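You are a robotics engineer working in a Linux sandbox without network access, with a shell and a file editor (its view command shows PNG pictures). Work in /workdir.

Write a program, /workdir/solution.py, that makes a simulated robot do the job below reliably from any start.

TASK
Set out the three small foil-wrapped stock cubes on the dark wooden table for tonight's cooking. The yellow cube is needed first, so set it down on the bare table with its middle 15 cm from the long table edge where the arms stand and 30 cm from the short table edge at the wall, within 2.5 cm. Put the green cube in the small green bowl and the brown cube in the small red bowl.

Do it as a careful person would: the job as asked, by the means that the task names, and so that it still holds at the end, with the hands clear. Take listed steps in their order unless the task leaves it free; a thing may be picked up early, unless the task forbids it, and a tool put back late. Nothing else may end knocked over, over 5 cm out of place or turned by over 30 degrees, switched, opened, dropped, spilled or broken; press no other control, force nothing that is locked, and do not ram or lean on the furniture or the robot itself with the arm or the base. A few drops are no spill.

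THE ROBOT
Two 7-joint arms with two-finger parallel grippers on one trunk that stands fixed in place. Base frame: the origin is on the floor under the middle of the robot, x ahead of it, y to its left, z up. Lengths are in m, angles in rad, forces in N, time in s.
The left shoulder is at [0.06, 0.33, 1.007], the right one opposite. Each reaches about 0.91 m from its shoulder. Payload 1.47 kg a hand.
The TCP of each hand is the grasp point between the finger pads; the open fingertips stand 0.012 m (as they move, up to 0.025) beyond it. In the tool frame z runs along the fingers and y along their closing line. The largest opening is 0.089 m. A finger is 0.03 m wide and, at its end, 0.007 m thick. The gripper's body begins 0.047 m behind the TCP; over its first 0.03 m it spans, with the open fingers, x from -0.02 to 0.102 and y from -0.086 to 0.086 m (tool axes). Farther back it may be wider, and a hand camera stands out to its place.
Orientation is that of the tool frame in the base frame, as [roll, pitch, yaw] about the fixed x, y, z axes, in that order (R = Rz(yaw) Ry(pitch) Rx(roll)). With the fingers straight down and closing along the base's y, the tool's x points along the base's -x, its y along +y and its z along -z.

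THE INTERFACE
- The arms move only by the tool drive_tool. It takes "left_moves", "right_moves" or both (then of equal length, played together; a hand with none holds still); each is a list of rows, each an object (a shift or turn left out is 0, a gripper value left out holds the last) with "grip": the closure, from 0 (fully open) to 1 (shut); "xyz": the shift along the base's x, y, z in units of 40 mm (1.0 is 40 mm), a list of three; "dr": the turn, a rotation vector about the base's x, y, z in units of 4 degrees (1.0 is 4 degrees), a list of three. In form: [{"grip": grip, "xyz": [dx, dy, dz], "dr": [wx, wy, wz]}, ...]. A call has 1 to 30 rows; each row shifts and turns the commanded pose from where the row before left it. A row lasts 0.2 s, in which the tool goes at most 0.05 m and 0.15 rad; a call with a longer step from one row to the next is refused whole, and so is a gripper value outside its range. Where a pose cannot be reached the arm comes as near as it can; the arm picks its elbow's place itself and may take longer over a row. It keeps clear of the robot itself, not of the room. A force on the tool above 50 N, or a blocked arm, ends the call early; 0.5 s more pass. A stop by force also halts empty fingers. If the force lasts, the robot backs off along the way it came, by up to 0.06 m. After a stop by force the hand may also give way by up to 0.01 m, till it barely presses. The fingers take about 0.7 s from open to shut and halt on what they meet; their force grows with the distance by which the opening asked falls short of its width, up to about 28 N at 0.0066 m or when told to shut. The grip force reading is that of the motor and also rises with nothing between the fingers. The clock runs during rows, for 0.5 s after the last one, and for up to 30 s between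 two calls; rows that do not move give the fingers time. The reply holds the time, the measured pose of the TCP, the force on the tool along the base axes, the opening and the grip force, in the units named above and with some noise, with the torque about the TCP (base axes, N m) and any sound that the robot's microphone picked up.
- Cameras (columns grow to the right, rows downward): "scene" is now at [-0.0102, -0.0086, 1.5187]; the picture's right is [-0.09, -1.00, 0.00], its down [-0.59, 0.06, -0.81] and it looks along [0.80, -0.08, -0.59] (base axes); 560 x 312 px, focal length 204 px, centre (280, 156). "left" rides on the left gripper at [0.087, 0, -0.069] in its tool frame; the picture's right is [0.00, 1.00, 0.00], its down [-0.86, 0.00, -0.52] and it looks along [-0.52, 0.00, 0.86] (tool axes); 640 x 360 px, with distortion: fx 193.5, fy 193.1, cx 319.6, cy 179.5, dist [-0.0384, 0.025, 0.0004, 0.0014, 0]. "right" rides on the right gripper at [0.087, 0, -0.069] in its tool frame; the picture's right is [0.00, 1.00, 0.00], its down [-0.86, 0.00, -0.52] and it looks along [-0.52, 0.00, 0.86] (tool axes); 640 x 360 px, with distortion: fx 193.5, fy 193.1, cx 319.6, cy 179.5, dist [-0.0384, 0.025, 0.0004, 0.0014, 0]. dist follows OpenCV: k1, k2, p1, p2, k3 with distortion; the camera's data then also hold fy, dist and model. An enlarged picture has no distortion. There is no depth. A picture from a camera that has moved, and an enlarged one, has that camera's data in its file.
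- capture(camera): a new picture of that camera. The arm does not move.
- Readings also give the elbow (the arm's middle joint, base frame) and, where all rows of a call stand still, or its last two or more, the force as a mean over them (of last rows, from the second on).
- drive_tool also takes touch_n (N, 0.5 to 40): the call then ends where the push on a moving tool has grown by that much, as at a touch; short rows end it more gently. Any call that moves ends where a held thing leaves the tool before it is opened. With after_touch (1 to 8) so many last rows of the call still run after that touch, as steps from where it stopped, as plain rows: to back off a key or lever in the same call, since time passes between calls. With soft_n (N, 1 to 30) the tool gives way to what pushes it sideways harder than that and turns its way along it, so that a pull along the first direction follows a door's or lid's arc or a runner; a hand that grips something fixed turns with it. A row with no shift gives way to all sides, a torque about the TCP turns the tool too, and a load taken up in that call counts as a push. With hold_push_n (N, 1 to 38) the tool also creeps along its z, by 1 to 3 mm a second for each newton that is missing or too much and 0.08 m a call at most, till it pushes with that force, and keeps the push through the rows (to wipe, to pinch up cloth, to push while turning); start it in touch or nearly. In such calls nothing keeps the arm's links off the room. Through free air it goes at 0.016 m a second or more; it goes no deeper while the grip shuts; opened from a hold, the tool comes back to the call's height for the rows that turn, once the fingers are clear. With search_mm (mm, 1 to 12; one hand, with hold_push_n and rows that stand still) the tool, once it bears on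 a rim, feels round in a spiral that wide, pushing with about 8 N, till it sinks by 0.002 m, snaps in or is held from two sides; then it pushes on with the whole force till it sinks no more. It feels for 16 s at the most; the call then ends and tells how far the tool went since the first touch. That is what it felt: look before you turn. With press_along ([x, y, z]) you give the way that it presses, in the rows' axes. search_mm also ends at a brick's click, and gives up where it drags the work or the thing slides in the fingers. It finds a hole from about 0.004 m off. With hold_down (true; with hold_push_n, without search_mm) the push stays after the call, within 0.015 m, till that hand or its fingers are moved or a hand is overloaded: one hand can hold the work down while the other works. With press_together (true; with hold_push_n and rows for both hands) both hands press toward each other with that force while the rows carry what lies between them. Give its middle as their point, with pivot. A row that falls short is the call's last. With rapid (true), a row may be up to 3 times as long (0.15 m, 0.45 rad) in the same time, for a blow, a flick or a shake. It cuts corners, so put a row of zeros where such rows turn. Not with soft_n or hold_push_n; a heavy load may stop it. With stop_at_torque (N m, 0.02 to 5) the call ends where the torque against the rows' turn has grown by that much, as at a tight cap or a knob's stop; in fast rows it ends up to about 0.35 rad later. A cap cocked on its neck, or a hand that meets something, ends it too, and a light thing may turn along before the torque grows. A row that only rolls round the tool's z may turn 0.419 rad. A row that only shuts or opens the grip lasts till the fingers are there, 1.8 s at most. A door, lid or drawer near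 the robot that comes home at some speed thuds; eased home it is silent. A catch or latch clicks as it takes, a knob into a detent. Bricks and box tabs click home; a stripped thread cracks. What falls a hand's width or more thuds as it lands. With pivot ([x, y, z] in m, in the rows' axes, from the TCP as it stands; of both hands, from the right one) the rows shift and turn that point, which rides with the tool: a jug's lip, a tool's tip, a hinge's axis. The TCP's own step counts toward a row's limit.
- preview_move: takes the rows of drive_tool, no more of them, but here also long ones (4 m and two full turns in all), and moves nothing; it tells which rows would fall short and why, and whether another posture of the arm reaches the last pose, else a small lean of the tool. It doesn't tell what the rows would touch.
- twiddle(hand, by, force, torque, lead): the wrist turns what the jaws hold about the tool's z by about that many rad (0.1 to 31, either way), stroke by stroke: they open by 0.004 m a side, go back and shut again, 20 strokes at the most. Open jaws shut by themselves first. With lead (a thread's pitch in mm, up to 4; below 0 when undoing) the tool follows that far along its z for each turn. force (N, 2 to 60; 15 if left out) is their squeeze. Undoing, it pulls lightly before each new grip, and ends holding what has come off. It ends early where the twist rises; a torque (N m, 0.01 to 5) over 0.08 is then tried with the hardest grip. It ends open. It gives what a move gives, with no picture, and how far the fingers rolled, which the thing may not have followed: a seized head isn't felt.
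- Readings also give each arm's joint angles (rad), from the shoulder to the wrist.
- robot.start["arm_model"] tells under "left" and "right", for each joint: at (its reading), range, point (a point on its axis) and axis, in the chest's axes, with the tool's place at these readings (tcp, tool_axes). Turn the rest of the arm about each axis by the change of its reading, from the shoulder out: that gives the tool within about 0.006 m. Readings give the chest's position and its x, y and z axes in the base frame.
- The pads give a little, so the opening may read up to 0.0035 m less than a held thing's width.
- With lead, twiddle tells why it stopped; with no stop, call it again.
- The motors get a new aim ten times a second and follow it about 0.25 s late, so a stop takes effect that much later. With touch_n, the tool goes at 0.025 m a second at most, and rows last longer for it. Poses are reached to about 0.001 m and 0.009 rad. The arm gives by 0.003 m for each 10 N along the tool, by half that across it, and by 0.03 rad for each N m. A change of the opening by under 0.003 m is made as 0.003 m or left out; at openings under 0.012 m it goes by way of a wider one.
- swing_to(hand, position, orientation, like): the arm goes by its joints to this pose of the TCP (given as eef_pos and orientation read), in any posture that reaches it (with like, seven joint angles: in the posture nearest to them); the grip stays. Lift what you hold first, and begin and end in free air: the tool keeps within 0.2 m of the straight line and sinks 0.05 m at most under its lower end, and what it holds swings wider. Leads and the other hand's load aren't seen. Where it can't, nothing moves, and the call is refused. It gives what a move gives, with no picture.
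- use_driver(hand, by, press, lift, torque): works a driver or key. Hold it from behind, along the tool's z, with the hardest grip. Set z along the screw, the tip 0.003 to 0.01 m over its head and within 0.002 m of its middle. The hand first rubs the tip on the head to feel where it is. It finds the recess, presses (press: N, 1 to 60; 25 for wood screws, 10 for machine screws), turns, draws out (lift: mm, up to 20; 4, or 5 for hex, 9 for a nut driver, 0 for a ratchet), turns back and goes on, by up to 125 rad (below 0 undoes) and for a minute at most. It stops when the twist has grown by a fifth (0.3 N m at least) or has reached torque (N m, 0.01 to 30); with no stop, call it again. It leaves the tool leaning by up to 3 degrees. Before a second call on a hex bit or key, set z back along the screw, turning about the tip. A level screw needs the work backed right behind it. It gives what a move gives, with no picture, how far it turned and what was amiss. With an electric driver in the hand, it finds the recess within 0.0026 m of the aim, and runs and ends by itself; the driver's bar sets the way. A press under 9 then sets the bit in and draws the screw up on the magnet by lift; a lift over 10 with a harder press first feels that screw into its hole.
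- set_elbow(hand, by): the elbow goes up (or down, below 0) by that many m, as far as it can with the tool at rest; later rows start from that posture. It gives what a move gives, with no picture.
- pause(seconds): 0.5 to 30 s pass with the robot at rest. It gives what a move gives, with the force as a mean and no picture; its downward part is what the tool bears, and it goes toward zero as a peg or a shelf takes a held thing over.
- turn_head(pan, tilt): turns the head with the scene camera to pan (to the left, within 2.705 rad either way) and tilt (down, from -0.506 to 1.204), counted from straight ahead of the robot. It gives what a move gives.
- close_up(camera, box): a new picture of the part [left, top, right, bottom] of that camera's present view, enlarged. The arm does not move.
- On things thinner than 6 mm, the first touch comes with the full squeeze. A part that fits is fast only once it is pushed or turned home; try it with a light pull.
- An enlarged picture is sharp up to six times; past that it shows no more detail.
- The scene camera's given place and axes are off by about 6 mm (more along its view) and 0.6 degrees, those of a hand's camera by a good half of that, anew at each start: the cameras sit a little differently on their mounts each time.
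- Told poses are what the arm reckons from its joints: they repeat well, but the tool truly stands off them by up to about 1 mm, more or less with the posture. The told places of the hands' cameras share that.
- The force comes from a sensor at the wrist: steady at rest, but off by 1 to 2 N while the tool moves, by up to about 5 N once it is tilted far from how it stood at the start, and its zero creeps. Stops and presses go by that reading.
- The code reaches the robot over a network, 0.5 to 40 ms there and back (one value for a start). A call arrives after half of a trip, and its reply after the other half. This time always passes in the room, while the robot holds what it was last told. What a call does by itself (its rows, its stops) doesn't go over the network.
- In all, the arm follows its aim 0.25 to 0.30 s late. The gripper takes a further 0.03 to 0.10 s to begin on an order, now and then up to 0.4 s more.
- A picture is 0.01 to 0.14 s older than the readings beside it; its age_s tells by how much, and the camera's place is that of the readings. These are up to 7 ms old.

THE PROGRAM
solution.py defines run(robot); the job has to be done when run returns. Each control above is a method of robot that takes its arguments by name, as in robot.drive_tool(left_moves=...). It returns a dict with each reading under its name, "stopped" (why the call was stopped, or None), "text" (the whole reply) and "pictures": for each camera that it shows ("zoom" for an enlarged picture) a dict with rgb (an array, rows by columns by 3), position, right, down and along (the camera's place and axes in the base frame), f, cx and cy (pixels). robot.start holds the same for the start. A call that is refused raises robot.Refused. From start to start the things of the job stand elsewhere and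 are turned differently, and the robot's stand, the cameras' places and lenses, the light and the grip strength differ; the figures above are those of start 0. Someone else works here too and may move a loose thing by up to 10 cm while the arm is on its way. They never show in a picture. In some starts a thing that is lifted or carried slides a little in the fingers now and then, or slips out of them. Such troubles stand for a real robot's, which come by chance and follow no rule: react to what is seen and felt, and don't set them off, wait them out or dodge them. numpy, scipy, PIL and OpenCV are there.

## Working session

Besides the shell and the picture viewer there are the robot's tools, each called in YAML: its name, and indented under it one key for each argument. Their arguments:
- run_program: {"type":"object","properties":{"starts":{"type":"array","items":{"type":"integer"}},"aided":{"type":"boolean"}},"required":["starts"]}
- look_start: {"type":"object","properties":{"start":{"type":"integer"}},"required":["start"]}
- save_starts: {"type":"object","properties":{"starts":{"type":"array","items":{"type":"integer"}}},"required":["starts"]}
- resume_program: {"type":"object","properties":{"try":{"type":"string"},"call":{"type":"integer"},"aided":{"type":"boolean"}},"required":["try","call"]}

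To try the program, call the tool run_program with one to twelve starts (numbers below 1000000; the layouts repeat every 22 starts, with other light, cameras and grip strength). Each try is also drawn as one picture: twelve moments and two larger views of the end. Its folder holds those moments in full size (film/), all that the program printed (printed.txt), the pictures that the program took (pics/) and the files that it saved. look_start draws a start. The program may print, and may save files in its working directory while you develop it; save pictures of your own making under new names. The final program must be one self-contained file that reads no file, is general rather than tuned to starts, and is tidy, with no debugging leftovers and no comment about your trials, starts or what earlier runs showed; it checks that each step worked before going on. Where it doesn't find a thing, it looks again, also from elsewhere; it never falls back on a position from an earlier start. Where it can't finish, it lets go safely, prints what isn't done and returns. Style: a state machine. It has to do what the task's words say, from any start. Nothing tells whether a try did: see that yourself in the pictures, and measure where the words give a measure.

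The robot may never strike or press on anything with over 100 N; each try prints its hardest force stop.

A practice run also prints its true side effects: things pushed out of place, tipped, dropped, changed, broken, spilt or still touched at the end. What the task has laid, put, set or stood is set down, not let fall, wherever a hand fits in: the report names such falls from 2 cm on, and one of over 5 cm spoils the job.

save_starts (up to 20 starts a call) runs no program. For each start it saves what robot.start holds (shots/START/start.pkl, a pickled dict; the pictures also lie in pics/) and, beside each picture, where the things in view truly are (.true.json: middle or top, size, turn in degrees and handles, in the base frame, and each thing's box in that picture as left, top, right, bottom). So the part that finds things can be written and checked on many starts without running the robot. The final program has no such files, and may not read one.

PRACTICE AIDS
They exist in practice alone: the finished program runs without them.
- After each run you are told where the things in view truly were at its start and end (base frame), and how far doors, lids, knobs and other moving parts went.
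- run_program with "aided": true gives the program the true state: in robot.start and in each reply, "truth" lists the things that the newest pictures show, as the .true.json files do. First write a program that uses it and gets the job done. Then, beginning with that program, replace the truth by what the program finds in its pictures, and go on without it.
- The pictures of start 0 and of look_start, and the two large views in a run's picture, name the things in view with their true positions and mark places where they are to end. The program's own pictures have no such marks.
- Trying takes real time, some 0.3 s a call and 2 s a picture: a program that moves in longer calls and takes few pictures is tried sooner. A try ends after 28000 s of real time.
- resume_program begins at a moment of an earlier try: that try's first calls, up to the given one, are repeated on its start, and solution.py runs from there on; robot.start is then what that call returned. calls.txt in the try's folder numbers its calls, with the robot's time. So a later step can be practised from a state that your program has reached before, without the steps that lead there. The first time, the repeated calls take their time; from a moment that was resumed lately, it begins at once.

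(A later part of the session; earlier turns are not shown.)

View /workdir/chk2003.png

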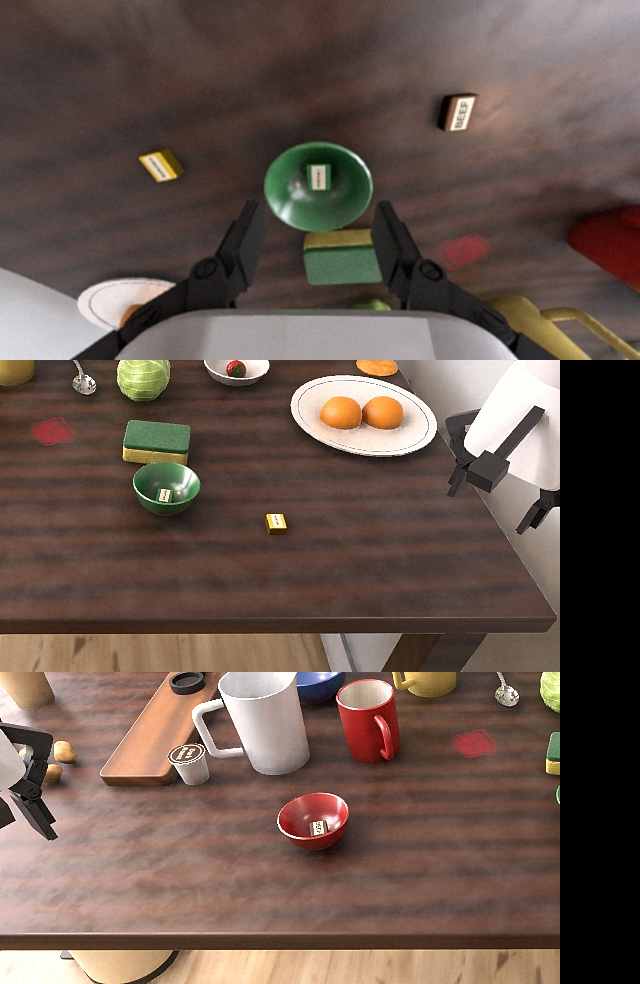

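```bash
cd /workdir; sed -n 1,620p solution.py
```

```text
"""Set out three stock cubes: yellow on a measured spot, green and brown in their bowls.

The robot first measures the table: its height by touch, its edges with a hand camera.
The scene camera then finds the cubes and bowls, and a hand camera fixes each of them
from close by just before the hand goes down. Every step is checked by the fingers, the
force sensor or a picture, and a step that failed is planned anew.

Lengths are in m and angles in rad, in the base frame unless noted.
"""
from dataclasses import dataclass, replace
from enum import Enum, auto
from functools import lru_cache
from itertools import combinations, product

import cv2
import numpy as np
from scipy.spatial import cKDTree
from scipy.spatial.transform import Rotation

# The job, in its order: each cube and where it goes.
SPOT = "spot"
GOALS = {"yellow cube": SPOT, "green cube": "green bowl", "brown cube": "red bowl"}
SPOT_FROM_FRONT, SPOT_FROM_WALL = 0.15, 0.30
SPOT_TOLERANCE = 0.014      # of the 0.025 allowed; the rest is kept for measuring errors

# The things.
CUBE_STANCES = ((0.028, 0.022, 0.014), (0.028, 0.014, 0.022), (0.022, 0.014, 0.028))
LABEL = (0.025, 0.012)      # the white label on a cube's top
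CUBE_HUES = {"brown cube": (15, 60), "yellow cube": (60, 108), "green cube": (108, 170)}
BOWLS = ("green bowl", "red bowl")
BOWL_WALL = np.array([(0.021, 0.000), (0.031, 0.012), (0.039, 0.026), (0.044, 0.041)])
RIM_RADIUS, RIM_HEIGHT = BOWL_WALL[-1]
BOWL_FLOOR = 0.006
IN_BOWL = 0.033             # a cube whose middle is this near a bowl's is inside it
EDGE_ROUNDING = 0.004       # the table's outline is seen this far under its top
WORK_DEPTH, WORK_LENGTH = 0.44, 1.12    # the part of the table that the arms can work on

# How well a picture has to match a thing for it to count as seen, or as sure.
CUBE_SCORE, BOWL_SCORE, SURE_SCORE = 0.23, 0.40, 0.52
CLOSE_SLANT, MAX_SLANT = 1.3, 1.8   # how steeply a thing is seen to fix its place, or at all

# The robot.
SIDES = {"left": 1, "right": -1}
FULL_OPENING = 0.089
FINGER_TIP = 0.025          # from the TCP to the tips of nearly shut fingers
FINGER_HALF_WIDTH = 0.015
ARM_SPAN = 0.636            # from the shoulder to the wrist, a little short of straight
WRIST_BEHIND, WRIST_ASIDE = 0.247, 0.076    # the wrist's place from the TCP
HAND_CAMERA = (0.087, 0.0, -0.069)          # its place in the tool frame
WRIST_TURN = np.radians(166)                # either way from the arm's heading
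LEANS = np.radians([0, 10, 17, 24, 30, -12, -22, -32])
UP = np.array([0.0, 0.0, 1.0])
STILL = {"xyz": [0, 0, 0], "dr": [0, 0, 0]}

# How the hands move.
TRAVEL_HEIGHT = 0.052       # of the fingertips over the table: low, but clear of the bowls
LOOK_RISE = 0.02            # an empty hand looks from that much higher
LANE_DEPTH = 0.15           # hands travel within this of the front edge, where nothing is tall
CLUTTER_HEIGHT = 0.14       # assumed for things that are no part of the job
GRASP_HEIGHT = 0.003        # of the fingertips over what a cube stands on
LOOK_OPENING = 0.07
TOUCH_FORCE = 3.0
ATTEMPTS = 7                # at each cube
SETBACKS = 24               # in the whole job


class Setback(Exception):
    """A step did not work out and has to be planned anew."""


def norm(vectors):
    return np.linalg.norm(vectors, axis=-1)


def direction(angle):
    return np.stack([np.cos(angle), np.sin(angle)], axis=-1)


def turned_axes(angle):
    """The level x and y axes turned by the angle, as rows."""
    return direction(angle + np.array([0.0, np.pi / 2]))


def at_height(xy, z):
    xy = np.asarray(xy)
    return np.concatenate([xy, np.broadcast_to(z, xy.shape[:-1])[..., None]], axis=-1)


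def grid(*axes):
    return np.stack(np.meshgrid(*axes, indexing="ij"), axis=-1)


def ramp(values, low, high):
    return np.clip((values - low) / (high - low), 0.0, 1.0)


def nearest_turn(angle, near, period=2 * np.pi):
    """The angle, give or take whole periods, that lies nearest to another."""
    return angle + period * np.round((near - angle) / period)


@dataclass
class Table:
    """The table's top, with its corner between the front edge and the edge at the wall."""
    top: float
    corner: np.ndarray
    turn: float

    @property
    def axes(self):
        """Rows: away from the front edge, away from the wall's edge."""
        return turned_axes(self.turn)

    def point(self, from_edges):
        return self.corner + np.asarray(from_edges) @ self.axes

    def from_edges(self, xy):
        return (np.asarray(xy)[..., :2] - self.corner) @ self.axes.T


@dataclass
class Thing:
    """A cube or bowl as it was seen."""
    name: str | None
    xy: np.ndarray
    base: float                 # the height that it stands on
    score: float
    yaw: float = 0.0            # of a cube's longer level side
    size: tuple = ()            # a cube's length, width and height as it lies
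    seen_close: bool = False


@dataclass(frozen=True)
class Pose:
    """Where a hand is. Its tip is the point midway between the ends of its fingers."""
    tip: np.ndarray
    yaw: float                  # the way that its camera side faces, whole turns included
    lean: float = 0.0           # of the fingers from straight down, away from the camera side

    @property
    def rotation(self):
        return Rotation.from_euler("ZXY", [self.yaw, np.pi, -self.lean])

    @property
    def tcp(self):
        return self.tip - self.rotation.apply(FINGER_TIP * UP)

    def at(self, z):
        """The same pose with the fingers' lowest corner at that height."""
        return replace(self, tip=at_height(self.tip[:2], z + corner_drop(self.lean)))

    def raised(self, by):
        return replace(self, tip=self.tip + by * UP)

    def toward(self, other, share):
        return Pose(self.tip + share * (other.tip - self.tip),
                    self.yaw + share * (other.yaw - self.yaw),
                    self.lean + share * (other.lean - self.lean))

    def turn_to(self, other):
        return np.hypot(other.yaw - self.yaw, other.lean - self.lean)


def corner_drop(lean):
    """How far a leaning finger's corner lies under the tip."""
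    return FINGER_HALF_WIDTH * abs(np.sin(lean))


def hand_parts(opening):
    """The hand as convex parts in the tool frame, each a near and a far cross-section."""
    def section(xs, ys, z):
        return np.array([(x, y, z) for x in xs for y in ys])

    gap, across = opening / 2, (-FINGER_HALF_WIDTH, FINGER_HALF_WIDTH)
    parts = {"body": (section((-0.025, 0.025), (-0.05, 0.05), -0.047),
                      section((-0.045, 0.045), (-0.05, 0.05), -0.140)),
             "camera": (section((0.06, 0.102), (-0.02, 0.02), -0.047),
                        section((0.06, 0.102), (-0.02, 0.02), -0.090))}
    for name, side in SIDES.items():
        parts[name + " finger"] = (
            section(across, side * np.array([gap, gap + 0.007]), FINGER_TIP),
            section(across, side * np.array([gap, gap + 0.014]), -0.012))
        parts[name + " knuckle"] = (
            section(across, side * np.array([gap, gap + 0.021]), -0.012),
            section(across, side * np.array([0.012, gap + 0.045]), -0.062))
    return parts


@lru_cache
def hand_points(opening):
    """Points all over the hand, in the tool frame."""
    points = []
    for (near, far), share in product(hand_parts(opening).values(), np.linspace(0, 1, 4)):
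        corners = near + share * (far - near)
        points += [corners, (corners + corners[[2, 3, 0, 1]]) / 2]
    return np.unique(np.vstack(points), axis=0)

# ---------------------------------------------------------------------------- seeing

class View:
    """One picture and its camera. What is hidden or out of the picture reads as NaN."""

    def __init__(self, picture, hidden_parts=()):
        self.camera = picture
        self.position = np.asarray(picture["position"], float)
        self.axes = np.array([picture[key] for key in ("right", "down", "along")], float)
        self.rgb = cv2.GaussianBlur(np.asarray(picture["rgb"], np.float32), (0, 0), 0.7)
        hidden = np.zeros(self.rgb.shape[:2], np.uint8)
        for points in hidden_parts:
            pixels = np.clip(self.project(points), -2000, 2000).astype(np.int32)
            cv2.fillConvexPoly(hidden, cv2.convexHull(pixels), 1)
        self.rgb[cv2.dilate(hidden, np.ones((11, 11), np.uint8)) > 0] = np.nan
        self.tone = np.log(self.rgb + 12)     # differences of it don't depend on the light

    def project(self, points):
        local = ((points - self.position) @ self.axes.T).astype(np.float32)
        depth = np.maximum(local[..., 2], 1e-3)
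        x, y = np.clip(local[..., 0] / depth, -3, 3), np.clip(local[..., 1] / depth, -3, 3)
        camera = self.camera
        if camera.get("dist") is not None:
            k1, k2, p1, p2, k3 = map(float, camera["dist"])
            r2 = x * x + y * y
            radial = 1 + r2 * (k1 + r2 * (k2 + r2 * k3))
            x, y = (x * radial + 2 * p1 * x * y + p2 * (r2 + 2 * x * x),
                    y * radial + 2 * p2 * x * y + p1 * (r2 + 2 * y * y))
        return np.stack([camera["cx"] + camera["f"] * x,
                         camera["cy"] + camera.get("fy", camera["f"]) * y], axis=-1)

    def slant(self, xy, z):
        """The tangent of the angle from straight down at which a point is seen."""
        return norm(xy - self.position[:2]) / (self.position[2] - z)

    def along_ray(self, point, z):
        """The place at height z that looks the same as the point."""
        ray = point - self.position
        return self.position[:2] + ray[:2] * (z - self.position[2]) / ray[2]

    def sample(self, image, points):
        pixels = self.project(points).astype(np.float32)
        rows = pixels.reshape(len(pixels), -1, 2)
        values = cv2.remap(image, rows, None, cv2.INTER_LINEAR, borderValue=(np.nan,) * 3)
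        return values.reshape(pixels.shape[:-1] + image.shape[2:])


def mean_of_seen(values, axis=-1, least=0.5):
    """The mean of the values that aren't NaN; it fades where too few of them are."""
    seen = np.sum(~np.isnan(values), axis=axis)
    return np.nansum(values, axis=axis) / np.maximum(seen, least * values.shape[axis])


def contrast(tone, other):
    """From 0 for the same colour toward 1 for a clear edge."""
    difference = norm(tone - other)
    return difference / (difference + 0.3)


def peaks(image, count, apart):
    """The indices of the highest positive local maxima, highest first."""
    highest = cv2.dilate(image, np.ones((2 * apart + 1,) * 2, np.uint8))
    summits = ((image >= highest) & (image > 0)).astype(np.uint8)
    columns, rows = cv2.connectedComponentsWithStats(summits)[3][1:].round().astype(int).T
    order = np.argsort(-image[rows, columns])[:count]
    return list(zip(rows[order], columns[order]))


def climb(score, start, steps, rounds=3):
    """Maximise a score of rows of parameters on ever finer grids around the start."""
    offsets = grid(*[np.arange(-2, 3)] * len(start)).reshape(-1, len(start))
    best, steps = np.asarray(start, float), np.asarray(steps, float)
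    for _ in range(rounds):
        trials = best + offsets * steps
        scores = score(trials)
        best, steps = trials[np.argmax(scores)], steps / 2
    return best, float(np.max(scores))


def guess_table_height(views):
    """The height of the level plane on which the pictures agree best."""
    cells = grid(np.arange(0.42, 0.90, 0.004), np.arange(-0.6, 0.4, 0.004))

    def steps_in_tone(view, z):
        grey = cv2.blur(view.sample(view.tone, at_height(cells, z)).mean(-1), (3, 3))
        return np.tanh(3 * (grey[:, 3:] - grey[:, :-3]))

    def correlation(one, other):
        both = ~np.isnan(one + other)
        one, other = one[both], other[both]
        return one @ other / np.sqrt((one @ one + 20) * (other @ other + 20))

    def agreement(z):
        steps = [steps_in_tone(view, z) for view in views]
        return sum(correlation(*pair) for pair in combinations(steps, 2))

    return float(max(np.arange(0.70, 1.08, 0.005), key=agreement))


def find_edge(view, top, origin, outward, span, reach):
    """A point on the dark table's edge and the angle of its outward normal, or None.

    The edge is sought over the span along it, and within reach of the origin across it.
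    """
    along = np.linspace(*span, 80)

    def either_side(image, lines, apart):
        normal, tangent = direction(lines[:, 1:]), direction(lines[:, 1:] + np.pi / 2)
        points = origin + lines[:, :1, None] * normal + along[:, None] * tangent
        return (view.sample(image, at_height(points + side * normal, top - EDGE_ROUNDING)).mean(-1)
                for side in (apart, -apart))

    def steepness(lines):
        outer, inner = either_side(view.rgb, lines, 0.0015)
        return mean_of_seen(outer - inner)

    lines = grid(np.arange(-reach, reach, 0.003), outward + np.radians(np.arange(-9, 10)))
    lines = lines.reshape(-1, 2)
    outer, inner = either_side(view.tone, lines, 0.006)
    brighter_outside = mean_of_seen(np.tanh(2 * (outer - inner)))
    if brighter_outside.max() < 0.3:
        return None
    (offset, angle), _ = climb(steepness, lines[np.argmax(brighter_outside)], (0.003, 0.015), 5)
    return origin + offset * direction(angle), angle


def find_table(view, top, near, reach):
    """The table whose front corner at the wall lies within reach of a point, or None."""
    front = find_edge(view, top, near + (0.0, reach), np.pi, (-0.22, -0.02), reach)
    if front is None:
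        return None
    table = Table(top, front[0], front[1] - np.pi)
    origin = table.point((0.0, table.from_edges(near)[1]))
    side = find_edge(view, top, origin, front[1] + np.pi / 2, (0.02, 0.22), reach)
    if side is None or abs(side[1] - front[1] - np.pi / 2) > np.radians(5):
        return None
    normals = direction(np.array([front[1], side[1]]))
    offsets = np.sum(normals * [front[0], side[0]], axis=1)
    return replace(table, corner=np.linalg.solve(normals, offsets))


def search_cells(table, step, near):
    """A grid over the working part of the table, or over as much of it as is near a point."""
    low, high = np.array([0.004, 0.004]), np.array([WORK_DEPTH, WORK_LENGTH])
    if near is not None:
        middle = np.clip(table.from_edges(near), low, high)
        low, high = np.maximum(low, middle - 0.19), np.minimum(high, middle + 0.19)
    return table.point(grid(*(np.arange(a, b, step) for a, b in zip(low, high))))


def bowl_colours(view, name):
    """How much each pixel has that bowl's colour, and how much some other strong one."""
    red, green, blue = np.moveaxis(view.tone, -1, 0)
    if name == "green bowl":
        own = ramp(green - red, 0.02, 0.14)
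    else:
        own = ramp(red - 2 * green + blue, 0.25, 0.45)
    return own, (1 - own) * ramp(green - blue, 0.35, 0.55)


def find_bowl(view, table, name, near):
    """The places that match that bowl's rim and outline."""
    (colour, foreign), rim_z = bowl_colours(view, name), table.top + RIM_HEIGHT
    radial = direction(np.linspace(0, 2 * np.pi, 48, endpoint=False))

    def match(centres):
        def ring(radius, height):
            return at_height(centres[:, None] + radius * radial, table.top + height)

        toward_camera = view.position[:2] - centres.mean(0)
        slope = radial @ toward_camera / (view.position[2] - rim_z)
        outmost = np.argmax(BOWL_WALL[:, 0] - slope[:, None] * BOWL_WALL[:, 1], axis=1)
        radius, height = BOWL_WALL[outmost, :1], BOWL_WALL[outmost, 1]
        outline = ring(radius - 0.003, height)
        within = view.sample(colour, ring(RIM_RADIUS - 0.005, RIM_HEIGHT))
        beyond = view.sample(colour, ring(radius + 0.005, height))
        edge = contrast(view.sample(view.tone, outline),
                        view.sample(view.tone, ring(radius + 0.003, height)))
        fit = (0.25 + 0.75 * within) * (1 - 0.75 * beyond) * edge
        stray = view.sample(foreign, ring(radius - 0.008, height))
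        return mean_of_seen(fit - stray, least=0.65)

    cells = search_cells(table, 0.004, near)
    at_rim = view.sample(colour, at_height(cells, rim_z))
    seen = cv2.blur(1.0 - np.isnan(at_rim), (17, 17))
    filled = (cv2.blur(np.nan_to_num(at_rim), (17, 17)) / np.sqrt(seen + 0.1)).astype(np.float32)
    filled *= view.slant(cells, table.top) < MAX_SLANT
    offsets = grid(*[np.arange(-0.036, 0.037, 0.003)] * 2).reshape(-1, 2)
    found = []
    for index in peaks(filled - 0.2, count=5, apart=6):
        trials = cells[index] + offsets
        xy, score = climb(match, trials[np.argmax(match(trials))], (0.001, 0.001), rounds=2)
        if score > BOWL_SCORE:
            found.append(Thing(name, xy, table.top, score))
    return found


def find_bowls(view, table, near=None):
    return [bowl for name in BOWLS for bowl in find_bowl(view, table, name, near)]


def cube_match(view, poses, base, size, labelled, slack):
    """How well the picture's edges follow a cube's, for each row of x, y and yaw."""
    normals = direction(poses[:, 2:] + np.arange(4) * np.pi / 2)[:, :, None]
    tangents = normals[..., ::-1] * (-1, 1)

    def outline(sides, z, paler_inside=False):
        half = np.tile(sides, 2)[:, None, None] / 2
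        along = np.roll(half, 1) * np.array([-0.75, -0.25, 0.25, 0.75])[:, None]
        points = poses[:, None, None, :2] + half * normals + along * tangents
        inner, outer = (view.sample(view.tone, at_height(points + side * normals, z))
                        for side in (-slack, slack))
        if paler_inside:
            inner = np.maximum(inner, outer)
        strength = contrast(inner.mean(2), outer.mean(2)) + contrast(inner, outer).min(2)
        return np.nan_to_num(strength / 2 - 0.3) * np.roll(half, 1).ravel() / 0.05

    toward_camera = (view.position[:2] - poses[:, None, :2]) / (view.position[2] - base)
    face_shown = ramp(np.sum(normals[:, :, 0] * toward_camera, -1) * size[2], 0.002, 0.006)
    upper, lower = outline(size[:2], base + size[2]), outline(size[:2], base)
    either = 0.7 * np.maximum(upper, lower) + 0.45 * np.minimum(upper, lower)
    edges = upper + face_shown * (either - upper)
    if labelled:
        edges = edges + outline(LABEL, base + size[2], paler_inside=True)
    return edges.sum(1)


def fit_cube(view, point, base, size, labelled):
    """The pose in which a cube of that stance best explains the picture around a point."""
    def match(poses, slack=0.0014):
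        return cube_match(view, poses, base, size, labelled, slack)

    x, y = view.along_ray(point, base + 0.8 * size[2])
    shifts = np.arange(-0.010, 0.0101, 0.002)
    trials = grid(x + shifts, y + shifts, np.radians(np.arange(0, 180, 12))).reshape(-1, 3)
    starts = trials[np.argsort(-match(trials, slack=0.0022))[:4]]
    pose, score = max((climb(match, start, (0.0008, 0.0008, 0.07), 2) for start in starts),
                      key=lambda fit: fit[1])
    return Thing(None, pose[:2], base, score, pose[2], size)


def read_wrapper(view, cube, labelled):
    """Which cube has the colours on that top (or None), and how blotchy its wrapper is."""
    offsets = grid(*[np.linspace(-1, 1, 9)] * 2) * cube.size[:2] * (0.4 if labelled else 0.28)
    points = cube.xy + offsets @ turned_axes(cube.yaw)
    tones = view.sample(view.tone, at_height(points, cube.base + cube.size[2]))
    if np.isnan(tones).any():
        return None, 0.0
    wrapper = (tones[:, [0, -1]] if labelled else tones).reshape(-1, 3)
    red, green, blue = usual = np.median(wrapper, axis=0)
    label_shows = np.percentile(tones[1:-1, 3:6, 2], 70) > blue + 0.25
    least_colour = 0.12 if labelled else 0.22       # glare washes the foil's colour out
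    if label_shows != labelled or np.hypot(green - blue, red - green) < least_colour:
        return None, 0.0
    hue = np.degrees(np.arctan2(green - blue, red - green))
    name = next((name for name, (low, high) in CUBE_HUES.items() if low <= hue < high), None)
    return name, float(np.percentile(norm(wrapper - usual), 80))


def cube_candidates(view, table, near):
    """Points where something small is brighter, or less blue, than what lies around it."""
    points = at_height(search_cells(table, 0.002, near), table.top + 0.012)
    tone = view.sample(view.tone, points)
    seen = ~np.isnan(tone[..., 0]) & (view.slant(points[..., :2], table.top) < MAX_SLANT)
    if not seen.any():
        return []
    standing_out = np.zeros(seen.shape, np.float32)
    for trait, weight in ((tone[..., 1] - tone[..., 2] + 1, 3.0), (tone[..., 1] - 2, 1.0)):
        levels = np.clip(60 * np.where(seen, trait, np.nanmedian(trait)), 0, 255).astype(np.uint8)
        above = cv2.subtract(levels, cv2.medianBlur(levels, 29)) / 60
        standing_out += np.tanh(weight * above) * seen
    standing_out = cv2.GaussianBlur(standing_out, (0, 0), 3.0, borderType=cv2.BORDER_CONSTANT)
    return [points[index] for index in peaks(standing_out - 0.2, count=14, apart=6)]


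def find_cubes(view, table, bowls, near=None):
    """The places on the table, or in one of the bowls, that match a cube."""
    candidates = []
    for point in cube_candidates(view, table, near):
        inside = view.along_ray(point, table.top + 0.018)
        in_bowl = any(norm(inside - bowl.xy) < IN_BOWL for bowl in bowls)
        candidates.append((point, table.top + BOWL_FLOOR * in_bowl))
    for bowl, offset in product(bowls, 0.011 * direction(np.arange(4) * np.pi / 2)):
        point = at_height(bowl.xy + offset, table.top + 0.018)
        if not np.isnan(view.sample(view.tone, point[None])).any():
            candidates.append((point, table.top + BOWL_FLOOR))

    looks = [(CUBE_STANCES[0], True)] + [(size, False) for size in CUBE_STANCES]
    found = []
    for point, base in candidates:
        for size, labelled in looks:
            cube = fit_cube(view, point, base, size, labelled)
            cube.name, blotchiness = read_wrapper(view, cube, labelled)
            behind = view.along_ray(at_height(cube.xy, base + size[2]), table.top)
            may_be_floor = table.from_edges(behind).min() < 0.002
            cube.score -= max(0.0, blotchiness - 0.10) + 0.25 * may_be_floor
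            if cube.name and cube.score > CUBE_SCORE:
                found.append(cube)
                if cube.score > SURE_SCORE:
                    break
    return found


def find_clutter(view, table, things=()):
    """The points of the table that show neither bare wood nor one of these things."""
    cells = search_cells(table, 0.005, None)
    tone = view.sample(view.tone, at_height(cells, table.top))
    if np.isnan(tone).all():
        return np.empty((0, 2))
    off_wood = tone - np.nanmedian(tone, axis=(0, 1))
    covered = (norm(np.diff(off_wood)) > 0.2) | (off_wood.mean(-1) > 0.55)
    covered = cv2.morphologyEx(covered.astype(np.uint8), cv2.MORPH_OPEN, np.ones((3, 3))) > 0
    for thing, share in product(things, (0.0, 0.5, 1.0)):
        radius, height = (0.027, thing.size[2]) if thing.size else (0.06, RIM_HEIGHT)
        hides = view.along_ray(at_height(thing.xy, thing.base + share * height), table.top)
        covered &= norm(cells - hides) > radius
    return cells[covered]


# ---------------------------------------------------------------------------- moving

class Arm:
    """One arm with its hand and hand camera."""

    def __init__(self, robot, side):
        self.robot, self.side = robot, side
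        self.readings = robot.start
        self.shoulder = np.array(robot.start["chest position"]) + (0.06, 0.33 * SIDES[side], 0)
        self.yaw = self.heading(self.read("eef_pos"))
        self.yaw = self.pose.yaw
        self.parked = False
        self.gripping = False
        self.elbow_limit = -np.inf      # the least y for the elbow

    def read(self, name):
        return np.asarray(self.readings[f"{self.side}_{name}"], float)

    @property
    def rotation(self):
        return Rotation.from_euler("xyz", self.read("orientation"))

    @property
    def pose(self):
        (x, y, z), _, fingers = self.rotation.as_matrix().T
        return Pose(self.read("eef_pos") + FINGER_TIP * fingers,
                    nearest_turn(np.arctan2(y, x), self.yaw), -np.arcsin(z))

    @property
    def opening(self):
        return float(self.read("gripper_width"))

    @property
    def holding(self):
        return self.gripping and 0.009 < self.opening < 0.034

    def heading(self, point):
        return np.arctan2(point[1] - self.shoulder[1], point[0] - self.shoulder[0])

    def pose_at(self, tip, yaw, lean=0.0):
        """That pose, with the wrist turned the way that its joint allows."""
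        return Pose(np.asarray(tip), nearest_turn(yaw, self.heading(tip)), lean)

    def slack(self, pose):
        """How much reach is left over at a pose; below 0 where the arm can't get to it."""
        if abs(pose.yaw - self.heading(pose.tip)) > WRIST_TURN:
            return -1.0
        fingers = pose.rotation.apply(UP)
        to_wrist = pose.tip - (FINGER_TIP + WRIST_BEHIND) * fingers - self.shoulder
        along = to_wrist @ fingers
        return ARM_SPAN - np.hypot(along, norm(to_wrist - along * fingers) - WRIST_ASIDE)

    def path(self, waypoints, step, turn=0.12):
        """Poses that lead from here through the waypoints in steps of at most that."""
        poses = []
        for start, goal in zip([self.pose, *waypoints], waypoints):
            count = int(max(norm(goal.tcp - start.tcp) / step, start.turn_to(goal) / turn)) + 1
            poses += [start.toward(goal, (index + 1) / count) for index in range(count)]
        return poses

    def rows(self, path):
        """The rows for drive_tool that follow a path."""
        rows, tcp, rotation = [], self.read("eef_pos"), self.rotation
        for pose in path:
            spin = (pose.rotation * rotation.inv()).as_rotvec(degrees=True)
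            rows.append({"xyz": ((pose.tcp - tcp) / 0.04).tolist(), "dr": (spin / 4).tolist()})
            tcp, rotation = pose.tcp, pose.rotation
        return rows

    def can_follow(self, waypoints):
        rows = self.rows(self.path(waypoints, step=0.15, turn=0.6))
        reply = self.robot.preview_move(**{f"{self.side}_moves": rows})
        return "every row is in reach" in reply["text"]

    def drive(self, rows, **stops):
        """Play up to 30 rows that make under half a turn. Returns why they stopped, or None."""
        self.readings = self.robot.drive_tool(**{f"{self.side}_moves": rows}, **stops)
        self.yaw = self.pose.yaw
        return self.readings["stopped"]

    def move(self, *waypoints, opening=None):
        """Go through free air, more gently with a cube in the hand, and mind the elbow."""
        path = self.path([*waypoints, waypoints[-1]], step=0.028 if self.gripping else 0.042)
        rows = self.rows(path)
        if opening is not None:
            rows[0]["grip"] = 1 - opening / FULL_OPENING
        self.parked = False
        for part in np.array_split(np.arange(len(rows)), len(rows) // 17 + 1):
            stopped = self.drive([rows[index] for index in part])
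            if self.read("elbow")[1] < self.elbow_limit:
                self.readings = self.robot.set_elbow(hand=self.side, by=0.2)
            if stopped or norm(self.pose.tip - path[part[-1]].tip) > 0.015:
                raise Setback(stopped or f"the {self.side} arm fell short")

    def feel_down(self, goal, step=0.005):
        """Go slowly to a pose, or till the hand touches something. Returns whether it did."""
        return bool(self.drive(self.rows(self.path([goal], step)[:30]), touch_n=TOUCH_FORCE))

    def feel_height(self, step):
        """The height of what lies under the fingers, by a touch. They end a little over it."""
        if not self.feel_down(self.pose.raised(-30 * step), step):
            raise Setback("there is nothing under the fingers")
        height = self.pose.tip[2]
        self.move(self.pose.raised(0.02))
```

```bash
cd /workdir; sed -n 621,1220p solution.py
```

```text
        return height

    def open(self, opening):
        self.gripping = False
        self.drive([{**STILL, "grip": max(0.0, 1 - opening / FULL_OPENING)}])

    def grip(self):
        self.gripping = True
        self.drive([{**STILL, "grip": 1.0}])

    def view(self, picture=None):
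        """A picture of the hand camera, less the hand and what it holds."""
        picture = picture or self.robot.capture(camera=self.side)["pictures"][self.side]
        parts = [np.vstack(part) for name, part in hand_parts(self.opening).items()
                 if name != "camera"]
        if self.holding:
            parts.append(grid((-0.017, 0.017), (-0.015, 0.015), (0.0, 0.031)).reshape(-1, 3))
        return View(picture, [self.rotation.apply(part) + self.read("eef_pos") for part in parts])


# ---------------------------------------------------------------------------- planning

@dataclass
class Option:
    """A way to put the hand at a cube or at its place."""
    pose: Pose
    hover: Pose                 # where the hand looks from before it goes down
    opening: float
    cost: float


class World:
    """What is known of the table and of what stands on it."""

    def __init__(self, table, clutter):
        self.table = table
        self.things = {}
        self.failed_poses = []      # where a hand didn't get on
        self.empty_places = []      # where a cube was expected but not seen
        self.set_clutter(clutter)

    def set_clutter(self, points):
        self.clutter = cKDTree(np.vstack(points))

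    def bowls(self):
        return [self.things[name] for name in BOWLS if name in self.things]

    def goal_of(self, name):
        """Where a cube is to go; None while that isn't known."""
        if GOALS[name] == SPOT:
            return self.table.point((SPOT_FROM_FRONT, SPOT_FROM_WALL))
        return self.things[GOALS[name]].xy if GOALS[name] in self.things else None

    def is_set_out(self, name):
        cube, goal = self.things.get(name), self.goal_of(name)
        if cube is None or goal is None:
            return False
        if GOALS[name] == SPOT:
            return cube.seen_close and norm(cube.xy - goal) < SPOT_TOLERANCE
        return norm(cube.xy - goal) < IN_BOWL

    def best_of(self, matches):
        """The best match for each name, but no faint one where two close looks found nothing."""
        def disproved(thing):
            return sum(norm(thing.xy - place) < 0.025 for place in self.empty_places) > 1

        return {thing.name: thing for thing in sorted(matches, key=lambda thing: thing.score)
                if thing.score > SURE_SCORE or not disproved(thing)}

    def look_near(self, view, point, wanted, within=0.04):
        """Take in a hand camera's picture. Returns the names of the things that it shows.

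        A faint match counts only for a thing that is wanted and lies that near the point.
        """
        def note(matches):
            shown = self.best_of(thing for thing in matches if thing.score > SURE_SCORE
                                 or thing.name in wanted and norm(thing.xy - point) < within)
            for name, thing in shown.items():
                thing.seen_close = view.slant(thing.xy, thing.base) < CLOSE_SLANT
                known = self.things.get(name)
                if thing.seen_close or known is None or norm(known.xy - thing.xy) > 0.015:
                    self.things[name] = thing
            return set(shown)

        bowls = note(find_bowls(view, self.table, point))
        return bowls | note(find_cubes(view, self.table, self.bowls(), point))

    def look_over(self, views):
        """Take in the scene camera's pictures of the whole table.

        What still stands where it was seen from close by keeps that truer place.
        """
        bowls = self.best_of(bowl for view in views for bowl in find_bowls(view, self.table))
        cubes = self.best_of(cube for view in views
                             for cube in find_cubes(view, self.table, bowls.values()))
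        found = {**bowls, **cubes}
        self.set_clutter([find_clutter(view, self.table, found.values()) for view in views])

        close = {name: thing for name, thing in self.things.items() if thing.seen_close}
        errors = [found[name].xy - close[name].xy for name in close if name in found]
        errors = [error for error in errors if norm(error) < 0.035]
        bias = np.median(errors, axis=0) if errors else np.zeros(2)
        self.things = {name: replace(thing, xy=thing.xy - bias) for name, thing in found.items()}
        for name, thing in close.items():
            if name in found and norm(self.things[name].xy - thing.xy) < 0.012:
                self.things[name] = thing
        for name, cube in close.items():
            behind_a_rim = any(norm(cube.xy - bowl.xy) < IN_BOWL for bowl in self.bowls())
            if name in GOALS and name not in found and behind_a_rim:
                self.things[name] = cube

    def heights(self, points, margin, without):
        """How high the known things stand over the table within a margin of the points."""
        heights = np.where(self.table.from_edges(points)[:, 1] < margin - 0.06, 1.0, 0.0)
        for name, thing in self.things.items():
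            offsets = points[:, :2] - thing.xy
            if name in BOWLS:
                radius = norm(offsets)
                wall = np.maximum(BOWL_FLOOR, np.interp(radius + margin + 0.002, *BOWL_WALL.T))
                heights = np.maximum(heights, wall * (radius < RIM_RADIUS + margin))
            elif name != without:
                beside = np.abs(offsets @ turned_axes(thing.yaw).T) - np.array(thing.size[:2]) / 2
                top = thing.base + thing.size[2] - self.table.top
                heights = np.maximum(heights, (top + margin) * (beside.max(1) < margin))
        return heights

    def risk(self, pose, opening, name):
        """How likely a hand that comes down to that pose is to meet more than that cube."""
        points = pose.rotation.apply(hand_points(round(opening, 3))) + pose.tcp
        over_table = points[:, 2] - self.table.top
        risk = 0.0
        for margin, weight in ((0.001, 5.0), (0.006, 2.0), (0.014, 1.0)):
            overlap = np.max(self.heights(points, margin, name) - over_table)
            risk += weight * np.sqrt(ramp(overlap, 0.0, 0.03))
        apart = self.clutter.query(points[over_table < CLUTTER_HEIGHT, :2])[0]
        nearness = 1 - ramp(apart, 0.0, 0.03)
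        return risk + nearness.max() + 6 * nearness.mean()

    def above(self, pose, rise=0.0):
        """The same pose at the height for travel, or that much higher."""
        return pose.at(self.table.top + TRAVEL_HEIGHT + rise)

    def hidden_from(self, hover, cube):
        """Whether a bowl's rim hides a cube from the camera of a hand at that pose."""
        sight = hover.tcp + hover.rotation.apply(HAND_CAMERA) - at_height(cube.xy, cube.base)
        at_rim_height = cube.xy + sight[:2] * (RIM_HEIGHT - cube.size[2]) / sight[2]
        return any(norm(at_rim_height - bowl.xy) < RIM_RADIUS + 0.006 for bowl in self.bowls()
                   if norm(cube.xy - bowl.xy) > IN_BOWL)

    def route(self, start, goal):
        """Waypoints to a pose that clear the cubes and bowls and keep to the front lane."""
        start = max(start, self.above(start), key=lambda pose: pose.tip[2])
        waypoints = [start]
        if norm(goal.tip - start.tip) > 0.12 or start.turn_to(goal) > 1.0:
            for pose in (start, goal):
                depth, along = self.table.from_edges(pose.tip)
                if depth > LANE_DEPTH + 0.02:
                    in_lane = self.table.point((LANE_DEPTH, along))
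                    waypoints.append(replace(pose, tip=at_height(in_lane, pose.tip[2])))
        return waypoints + [goal]

    def rank(self, arm, options, name):
        """The options that are in the arm's reach, with all their costs, the best first."""
        ranked, now = [], arm.pose
        for option in options:
            pose = option.pose
            slack = arm.slack(option.hover)
            if slack < 0:
                continue
            failures = sum(norm(pose.tip - failed.tip) < 0.015 and pose.turn_to(failed) < 0.3
                           for failed in self.failed_poses)
            cost = (option.cost + self.risk(pose, option.opening, name) + 2 * failures
                    + 7 * pose.lean ** 2 + 1.5 * (pose.lean < 0) + 1 - ramp(slack, 0.0, 0.025)
                    + 0.25 * abs(pose.yaw - now.yaw))
            ranked.append(replace(option, cost=cost))
        return sorted(ranked, key=lambda option: option.cost)

    def grasps(self, arm, name):
        """Ways to take a cube by two of its upright faces."""
        cube, options = self.things[name], []
        spares, shifts = {0.024: 0.0, 0.014: 0.8, 0.007: 2.0}, {0.0: 0.0, -0.008: 1.0, 0.008: 1.0}
        for quarter, lean, spare, shift in product(range(4), LEANS, spares, shifts):
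            yaw, across_length = cube.yaw + quarter * np.pi / 2, quarter % 2
            xy = cube.xy + (shift - FINGER_HALF_WIDTH * np.sin(lean)) * direction(yaw)
            pose = arm.pose_at(at_height(xy, 0.0), yaw, lean).at(cube.base + GRASP_HEIGHT)
            hover = self.above(pose, LOOK_RISE)
            cost = (spares[spare] + shifts[shift] + 4 * self.hidden_from(hover, cube)
                    + 0.5 * across_length * (GOALS[name] != SPOT))
            options.append(Option(pose, hover, cube.size[1 - across_length] + spare, cost))
        return self.rank(arm, options, name)

    def placings(self, arm, name, hold, xy):
        """Ways to stand a held cube at a place."""
        in_bowl = any(norm(xy - bowl.xy) < IN_BOWL for bowl in self.bowls())
        base, options = self.table.top + BOWL_FLOOR * in_bowl, []
        for yaw, lean in product(np.radians(np.arange(0, 360, 15)), LEANS):
            pose = arm.pose_at(at_height(xy, 0.0), yaw, lean)
            tip = at_height(xy, 0.0) - pose.rotation.apply(hold.offset)
            pose = replace(pose, tip=tip).at(base + GRASP_HEIGHT)
            cost = 3 * abs(lean - hold.lean)
            options.append(Option(pose, self.above(pose), hold.width + 0.005, cost))
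        return self.rank(arm, options, name)

    def bowl_near(self, place):
        """Whether a bowl leaves no room for the fingers at a place on the table."""
        return any(norm(bowl.xy - place) < RIM_RADIUS + 0.008 for bowl in self.bowls())

    def bare_place(self, near, arms, name=None, away_from=None):
        """A clear place on the table that these arms reach, as near a point as may be."""
        places = self.table.point(grid(np.arange(0.06, LANE_DEPTH + 0.01, 0.015),
                                       np.arange(0.08, WORK_LENGTH, 0.015)).reshape(-1, 2))
        room = self.clutter.query(places)[0]
        for other, thing in self.things.items():
            if other != name:
                radius = RIM_RADIUS if other in BOWLS else 0.02
                room = np.minimum(room, norm(places - thing.xy) - radius)
        if away_from is not None:
            room = np.minimum(room, norm(places - away_from))
        cost = norm(places - near) + 10 * np.maximum(0.065 - room, 0)
        for arm in arms:
            cost += 10 * np.maximum(norm(places - arm.shoulder[:2]) - 0.64, 0)
        return places[np.argmin(cost)]


@dataclass
class Hold:
    """How a cube sits in the fingers."""
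    offset: np.ndarray          # of its middle from the tip, in the tool frame
    width: float
    lean: float                 # the hand's lean at which it is level

    @classmethod
    def of(cls, cube, pose, width):
        middle = at_height(cube.xy, cube.base + cube.size[2] / 2)
        return cls(pose.rotation.inv().apply(middle - pose.tip) * (1, 0, 1), width, pose.lean)


# ---------------------------------------------------------------------------- the job

class State(Enum):
    FIND_TABLE = auto()
    MEASURE_TABLE = auto()
    SURVEY = auto()
    CHOOSE = auto()
    SEARCH = auto()
    APPROACH = auto()
    GRASP = auto()
    CARRY = auto()
    SET_DOWN = auto()
    CHECK = auto()
    RECOVER = auto()
    STOP = auto()
    DONE = auto()


class Job:
    """The state machine. Each state is the method of its name and returns the next state."""

    def __init__(self, robot):
        self.robot = robot
        self.arms = {side: Arm(robot, side) for side in SIDES}
        self.world = None
        self.measured = False       # the table's height and edges are known well
        self.surveyed = False       # no cube has been handled since the last survey
        self.setbacks = 0
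        self.attempts = dict.fromkeys(GOALS, 0)
        self.given_up = {}          # why, by the cube's name
        self.name = None            # the cube in work
        self.arm = self.arms["right"]
        self.stopover = None        # where that cube is put if it can't go to its goal yet
        self.option = None          # the grasp or the placing under way
        self.hold = None

    def run(self):
        state = State.FIND_TABLE
        while state is not State.DONE:
            try:
                state = getattr(self, state.name.lower())()
            except (Setback, self.robot.Refused) as trouble:
                print(f"{state.name}: {trouble}")
                self.setbacks += 1
                if state is State.STOP:
                    state = State.DONE
                else:
                    state = State.RECOVER if self.setbacks < SETBACKS else State.STOP
        self.report()

    # ------------------------------------------------------------------------ states

    def find_table(self):
        """Find the table roughly, in the first pictures or else in new ones."""
        if self.setbacks:
            for arm in self.arms.values():
                pose = arm.pose
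                shift = np.array([-0.04, 0.04, 0.02]) * (-1) ** self.setbacks
                arm.move(replace(pose, tip=pose.tip + shift), opening=0.02)
            self.robot.turn_head(pan=-0.15 * (self.setbacks % 3), tilt=0.8)
            pictures = {name: self.robot.capture(camera=name)["pictures"][name]
                        for name in ("scene", *SIDES)}
        else:
            pictures = self.robot.start["pictures"]
        views = [self.arms["right"].view(pictures["right"]), View(pictures["scene"]),
                 self.arms["left"].view(pictures["left"])]
        top = guess_table_height(views)
        for view in views:
            table = find_table(view, top, near=np.array([0.5, -0.55]), reach=0.2)
            if table:
                self.world = World(table, [find_clutter(view, table) for view in views])
                return State.MEASURE_TABLE
        raise Setback("the table's corner at the wall is not to be seen")

    def measure_table(self):
        """Feel the table's height at two places, then look at its edges from close by."""
        world, arm = self.world, self.arms["right"]
        self.park(self.arms["left"])
        first = world.bare_place(world.table.point((0.08, 0.15)), [arm])
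        second = world.bare_place(world.table.point((0.14, 0.12)), [arm], away_from=first)
        pose = arm.pose_at(at_height(first, world.table.top + 0.08), np.radians(110))
        arm.move(pose.raised(0.06), pose, opening=0.02)
        rough_top = arm.feel_height(step=0.0065)
        arm.move(replace(pose, tip=at_height(second, arm.pose.tip[2])))
        top = arm.feel_height(step=0.002)
        if abs(top - rough_top) > 0.004:
            raise Setback("the fingers met something other than the table")

        corner_view = at_height(world.table.point((0.09, 0.12)), top + 0.135)
        arm.move(arm.pose.raised(0.03), arm.pose_at(corner_view, np.radians(95), np.radians(15)))
        table = find_table(arm.view(), top, world.table.corner, reach=0.08)
        if table is None:
            raise Setback("the table's edges are not to be seen from close by")
        world.table, self.measured = table, True
        arm.elbow_limit = table.corner[1] + 0.05
        return State.SURVEY

    def survey(self):
        """With both hands out of the way, look over the table with the scene camera."""
        for arm in self.arms.values():
            self.park(arm)
        self.robot.turn_head(pan=0.0, tilt=0.8)
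        whole = View(self.robot.capture(camera="scene")["pictures"]["scene"])
        views = []
        for part in ((0.0, 0.57), (0.43, 1.0)):
            corners = grid((-0.02, WORK_DEPTH + 0.03), WORK_LENGTH * np.array(part))
            pixels = whole.project(at_height(self.world.table.point(corners), self.world.table.top))
            pixels = np.clip(pixels.reshape(-1, 2), 0, whole.rgb.shape[1::-1])
            box = [int(side) for side in (*pixels.min(0), *pixels.max(0))]
            views.append(View(self.robot.close_up(camera="scene", box=box)["pictures"]["zoom"]))
        self.world.look_over(views)
        self.surveyed = True
        return State.CHOOSE

    def choose(self):
        """Pick the next cube, the arm that takes it and, if it needs one, a stopover."""
        world = self.world
        left = [name for name in GOALS if name not in self.given_up and not world.is_set_out(name)]
        if not left:
            return State.STOP if self.surveyed else State.SURVEY
        self.name = name = left[0]
        if self.missing():
            return State.SEARCH if self.surveyed else State.SURVEY
        self.attempts[name] += 1
        if self.attempts[name] > ATTEMPTS:
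            return self.give_up("it failed too often")

        goal, self.stopover = world.goal_of(name), None
        in_the_way = self.cubes_at(goal)
        if in_the_way:
            self.name = name = in_the_way[0]
        cube, takers, plans = world.things[name], [], []
        for arm in self.arms.values():
            for grasp in world.grasps(arm, name)[:1]:
                cost = grasp.cost + 2 * norm(cube.xy - arm.shoulder[:2])
                takers.append((cost, arm))
                hold = Hold.of(cube, grasp.pose, cube.size[1])
                for placing in world.placings(arm, name, hold, goal)[:1]:
                    plans.append((cost + placing.cost, arm))
        if not takers:
            return self.give_up("it is out of reach")
        if in_the_way or not plans:
            self.arm = min(takers, key=lambda taker: taker[0])[1]
            users = [self.arm] if in_the_way else self.arms.values()
            self.stopover = world.bare_place(cube.xy, users, name, away_from=goal)
        else:
            self.arm = min(plans, key=lambda plan: plan[0])[1]
        return State.APPROACH

    def search(self):
        """Look for the cube or its bowl with the hand cameras, all along the table."""
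        world = self.world
        height = world.table.top + CLUTTER_HEIGHT + 0.02
        for along, depth in product(np.arange(0.14, WORK_LENGTH, 0.15), (0.11, 0.22)):
            tip = at_height(world.table.point((depth, along)), height)
            arm = min(self.arms.values(), key=lambda arm: norm(tip - arm.shoulder))
            pose = arm.pose_at(tip, arm.heading(tip) - SIDES[arm.side] * 2.7, np.radians(15))
            if arm.slack(pose) > 0:
                self.take_arm(arm)
                arm.move(*world.route(arm.pose, pose), opening=LOOK_OPENING)
                world.look_near(arm.view(), tip[:2], wanted=self.missing(), within=0.15)
                if not self.missing():
                    return State.CHOOSE
        return self.give_up(f"the {self.missing()[0]} is nowhere to be seen")

    def approach(self):
        """Hover over the cube and look, till it is seen right under the hand."""
        world, arm = self.world, self.arm
        self.take_arm(arm)
        grasp = self.first_in_reach(world.grasps(arm, self.name))
        for _ in range(4):
            hover = grasp.hover
            arm.move(*world.route(arm.pose, hover), opening=LOOK_OPENING)
            if self.name not in world.look_near(arm.view(), hover.tip[:2], wanted=[self.name]):
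                world.failed_poses.append(grasp.pose)
                world.empty_places.append(world.things[self.name].xy)
                raise Setback(f"the {self.name} is not to be seen where it was")
            if self.stopover is None and world.is_set_out(self.name):
                return State.CHOOSE
            self.option = grasp = self.first_in_reach(world.grasps(arm, self.name))
            if norm(grasp.pose.tip[:2] - hover.tip[:2]) < 0.025 and hover.turn_to(grasp.pose) < 0.4:
                return State.GRASP
        raise Setback(f"the {self.name} can't be pinned down")

    def grasp(self):
        """Go down around the cube, grip it and lift it."""
        world, arm, grasp = self.world, self.arm, self.option
        cube, self.surveyed = world.things[self.name], False
        world.failed_poses.append(grasp.pose)
        arm.move(world.above(grasp.pose), opening=grasp.opening)
        arm.feel_down(grasp.pose)
        if arm.pose.tip[2] - grasp.pose.tip[2] > cube.size[2] - GRASP_HEIGHT - 0.003:
            raise Setback(f"the fingers met something on their way to the {self.name}")
        arm.grip()
        if not arm.holding:
            raise Setback(f"the fingers missed the {self.name}")
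        world.failed_poses.pop()
        self.hold = Hold.of(world.things.pop(self.name), arm.pose, arm.opening)
        arm.move(world.above(arm.pose))
        self.check_hold()
        return State.CARRY

    def carry(self):
        """Bring the cube over its place and look, till that is seen right under it and free."""
        world, arm = self.world, self.arm
        bowl = GOALS[self.name] if self.stopover is None and GOALS[self.name] != SPOT else None
        for _ in range(4):
            place = world.goal_of(self.name) if self.stopover is None else self.stopover
            self.option = self.first_in_reach(world.placings(arm, self.name, self.hold, place))
            arm.move(*world.route(arm.pose, self.option.hover))
            self.check_hold()
            shown = world.look_near(arm.view(), place, wanted=[bowl])
            world.things.pop(self.name, None)
            if bowl and bowl not in shown:
                self.look_aside_for(bowl)
            expected, place = place, world.things[bowl].xy if bowl else place
            if norm(place - expected) < 0.025:
                if self.cubes_at(place) or not bowl and world.bowl_near(place):
                    raise Setback(f"the place for the {self.name} is taken")
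                self.option = self.first_in_reach(world.placings(arm, self.name, self.hold, place))
                return State.SET_DOWN
        raise Setback(f"the place for the {self.name} can't be pinned down")

    def set_down(self):
        """Lower the cube till it touches, let go of it and draw back."""
        arm, pose = self.arm, self.option.pose
        arm.move(self.option.hover)
        self.check_hold()
        touched = arm.feel_down(pose.raised(0.008)) or arm.feel_down(pose.raised(-0.012), 0.002)
        self.check_hold()
        if not touched or arm.pose.tip[2] > pose.tip[2] + 0.016:
            self.world.failed_poses.append(pose)
            raise Setback(f"the {self.name} did not come to rest where it should")
        self.let_go()
        return State.CHECK

    def check(self):
        """See where the cube lies now."""
        arm = self.arm
        arm.move(self.world.above(arm.pose, LOOK_RISE), opening=LOOK_OPENING)
        self.world.look_near(arm.view(), arm.pose.tip[:2], wanted=[self.name])
        return State.CHOOSE

    def recover(self):
        """Get back to a state that the job can go on from."""
        world, arm = self.world, self.arm
        if not self.measured:
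            arm.move(arm.pose.raised(max(0.0, 1.15 - arm.pose.tip[2])))
            return State.FIND_TABLE
        if arm.holding:
            self.stopover = world.bare_place(arm.pose.tip[:2], [arm], self.name,
                                             away_from=world.goal_of(self.name))
            self.surveyed = False
            return State.CARRY
        if arm.gripping:
            arm.open(0.035)
        return State.SURVEY

    def stop(self):
        """Put down what is still held, and take both hands out of the way."""
        world, arm = self.world, self.arm
        if arm.holding:
            place = world.bare_place(arm.pose.tip[:2], [arm], self.name)
            pose = replace(arm.pose, tip=at_height(place, world.table.top))
            arm.move(*world.route(arm.pose, world.above(pose)))
            arm.feel_down(pose.raised(-0.01))
            self.let_go()
        if self.measured:
            for arm in self.arms.values():
                self.park(arm)
        return State.DONE

    # ------------------------------------------------------------------------ helpers

    def missing(self):
        """What the cube in work needs and hasn't been found."""
        return [name for name in (self.name, GOALS[self.name])
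                if name != SPOT and name not in self.world.things]

    def cubes_at(self, place):
        """The other cubes that lie at a place."""
        return [name for name in GOALS if name != self.name and name in self.world.things
                and norm(self.world.things[name].xy - place) < 0.04]

    def give_up(self, reason):
        self.given_up[self.name] = reason
        return State.CHOOSE

    def first_in_reach(self, options):
        for option in options[:12]:
            route = self.world.route(self.arm.pose, option.hover)
            if self.arm.can_follow(route + [option.pose]):
                return option
            self.world.failed_poses.append(option.pose)
        raise Setback(f"the {self.arm.side} arm can't reach there with the {self.name}")

    def check_hold(self):
        if not self.arm.holding:
            raise Setback(f"the {self.name} slipped out of the fingers")

    def look_aside_for(self, bowl):
        """The hand hides what lies behind it, so step to either side and look again."""
        world, arm = self.world, self.arm
        start = arm.pose
        depth, along = world.table.from_edges(start.tip)
        for aside in (0.09 * SIDES[arm.side], -0.09 * SIDES[arm.side]):
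            xy = world.table.point((min(depth, LANE_DEPTH), along + aside))
            arm.move(replace(start, tip=at_height(xy, start.tip[2])))
            self.check_hold()
            if bowl in world.look_near(arm.view(), start.tip[:2], wanted=[bowl]):
                return
        del world.things[bowl]
        raise Setback(f"the {bowl} is no longer there")

    def let_go(self):
        """Open just enough to free the cube, and rise clear of it."""
        arm = self.arm
        arm.move(arm.pose.raised(0.001))
        arm.open(arm.opening + 0.007)
        arm.move(arm.pose.raised(RIM_HEIGHT))

    def take_arm(self, arm):
        """Make that arm the working one and park the other."""
        self.arm = arm
        self.park(*[other for other in self.arms.values() if other is not arm])

    def park(self, arm):
        """Hold a hand to the side, where it hides little of the table.

        The right arm stays stretched, since folding it would swing its elbow to the wall.
        """
        if arm.parked:
            return
        table = self.world.table
        if arm.side == "right":
            tip = at_height(table.point((0.06, 0.10)), table.top + 0.11)
        else:
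            tip = np.array([0.36, 0.42, table.top + 0.21])
        turn = np.clip(arm.pose.yaw - arm.heading(tip), -2.5, 2.5)
        arm.move(*self.world.route(arm.pose, Pose(tip, arm.heading(tip) + turn)))
        arm.parked = True

    def report(self):
        for name, goal in GOALS.items():
            place = "on its spot" if goal == SPOT else f"in the {goal}"
            if self.measured and self.world.is_set_out(name):
                print(f"Done: the {name} is {place}.")
            else:
                reason = self.given_up.get(name, "too much went wrong")
                print(f"NOT DONE: the {name} is not known to be {place}: {reason}.")


def run(robot):
    Job(robot).run()
```

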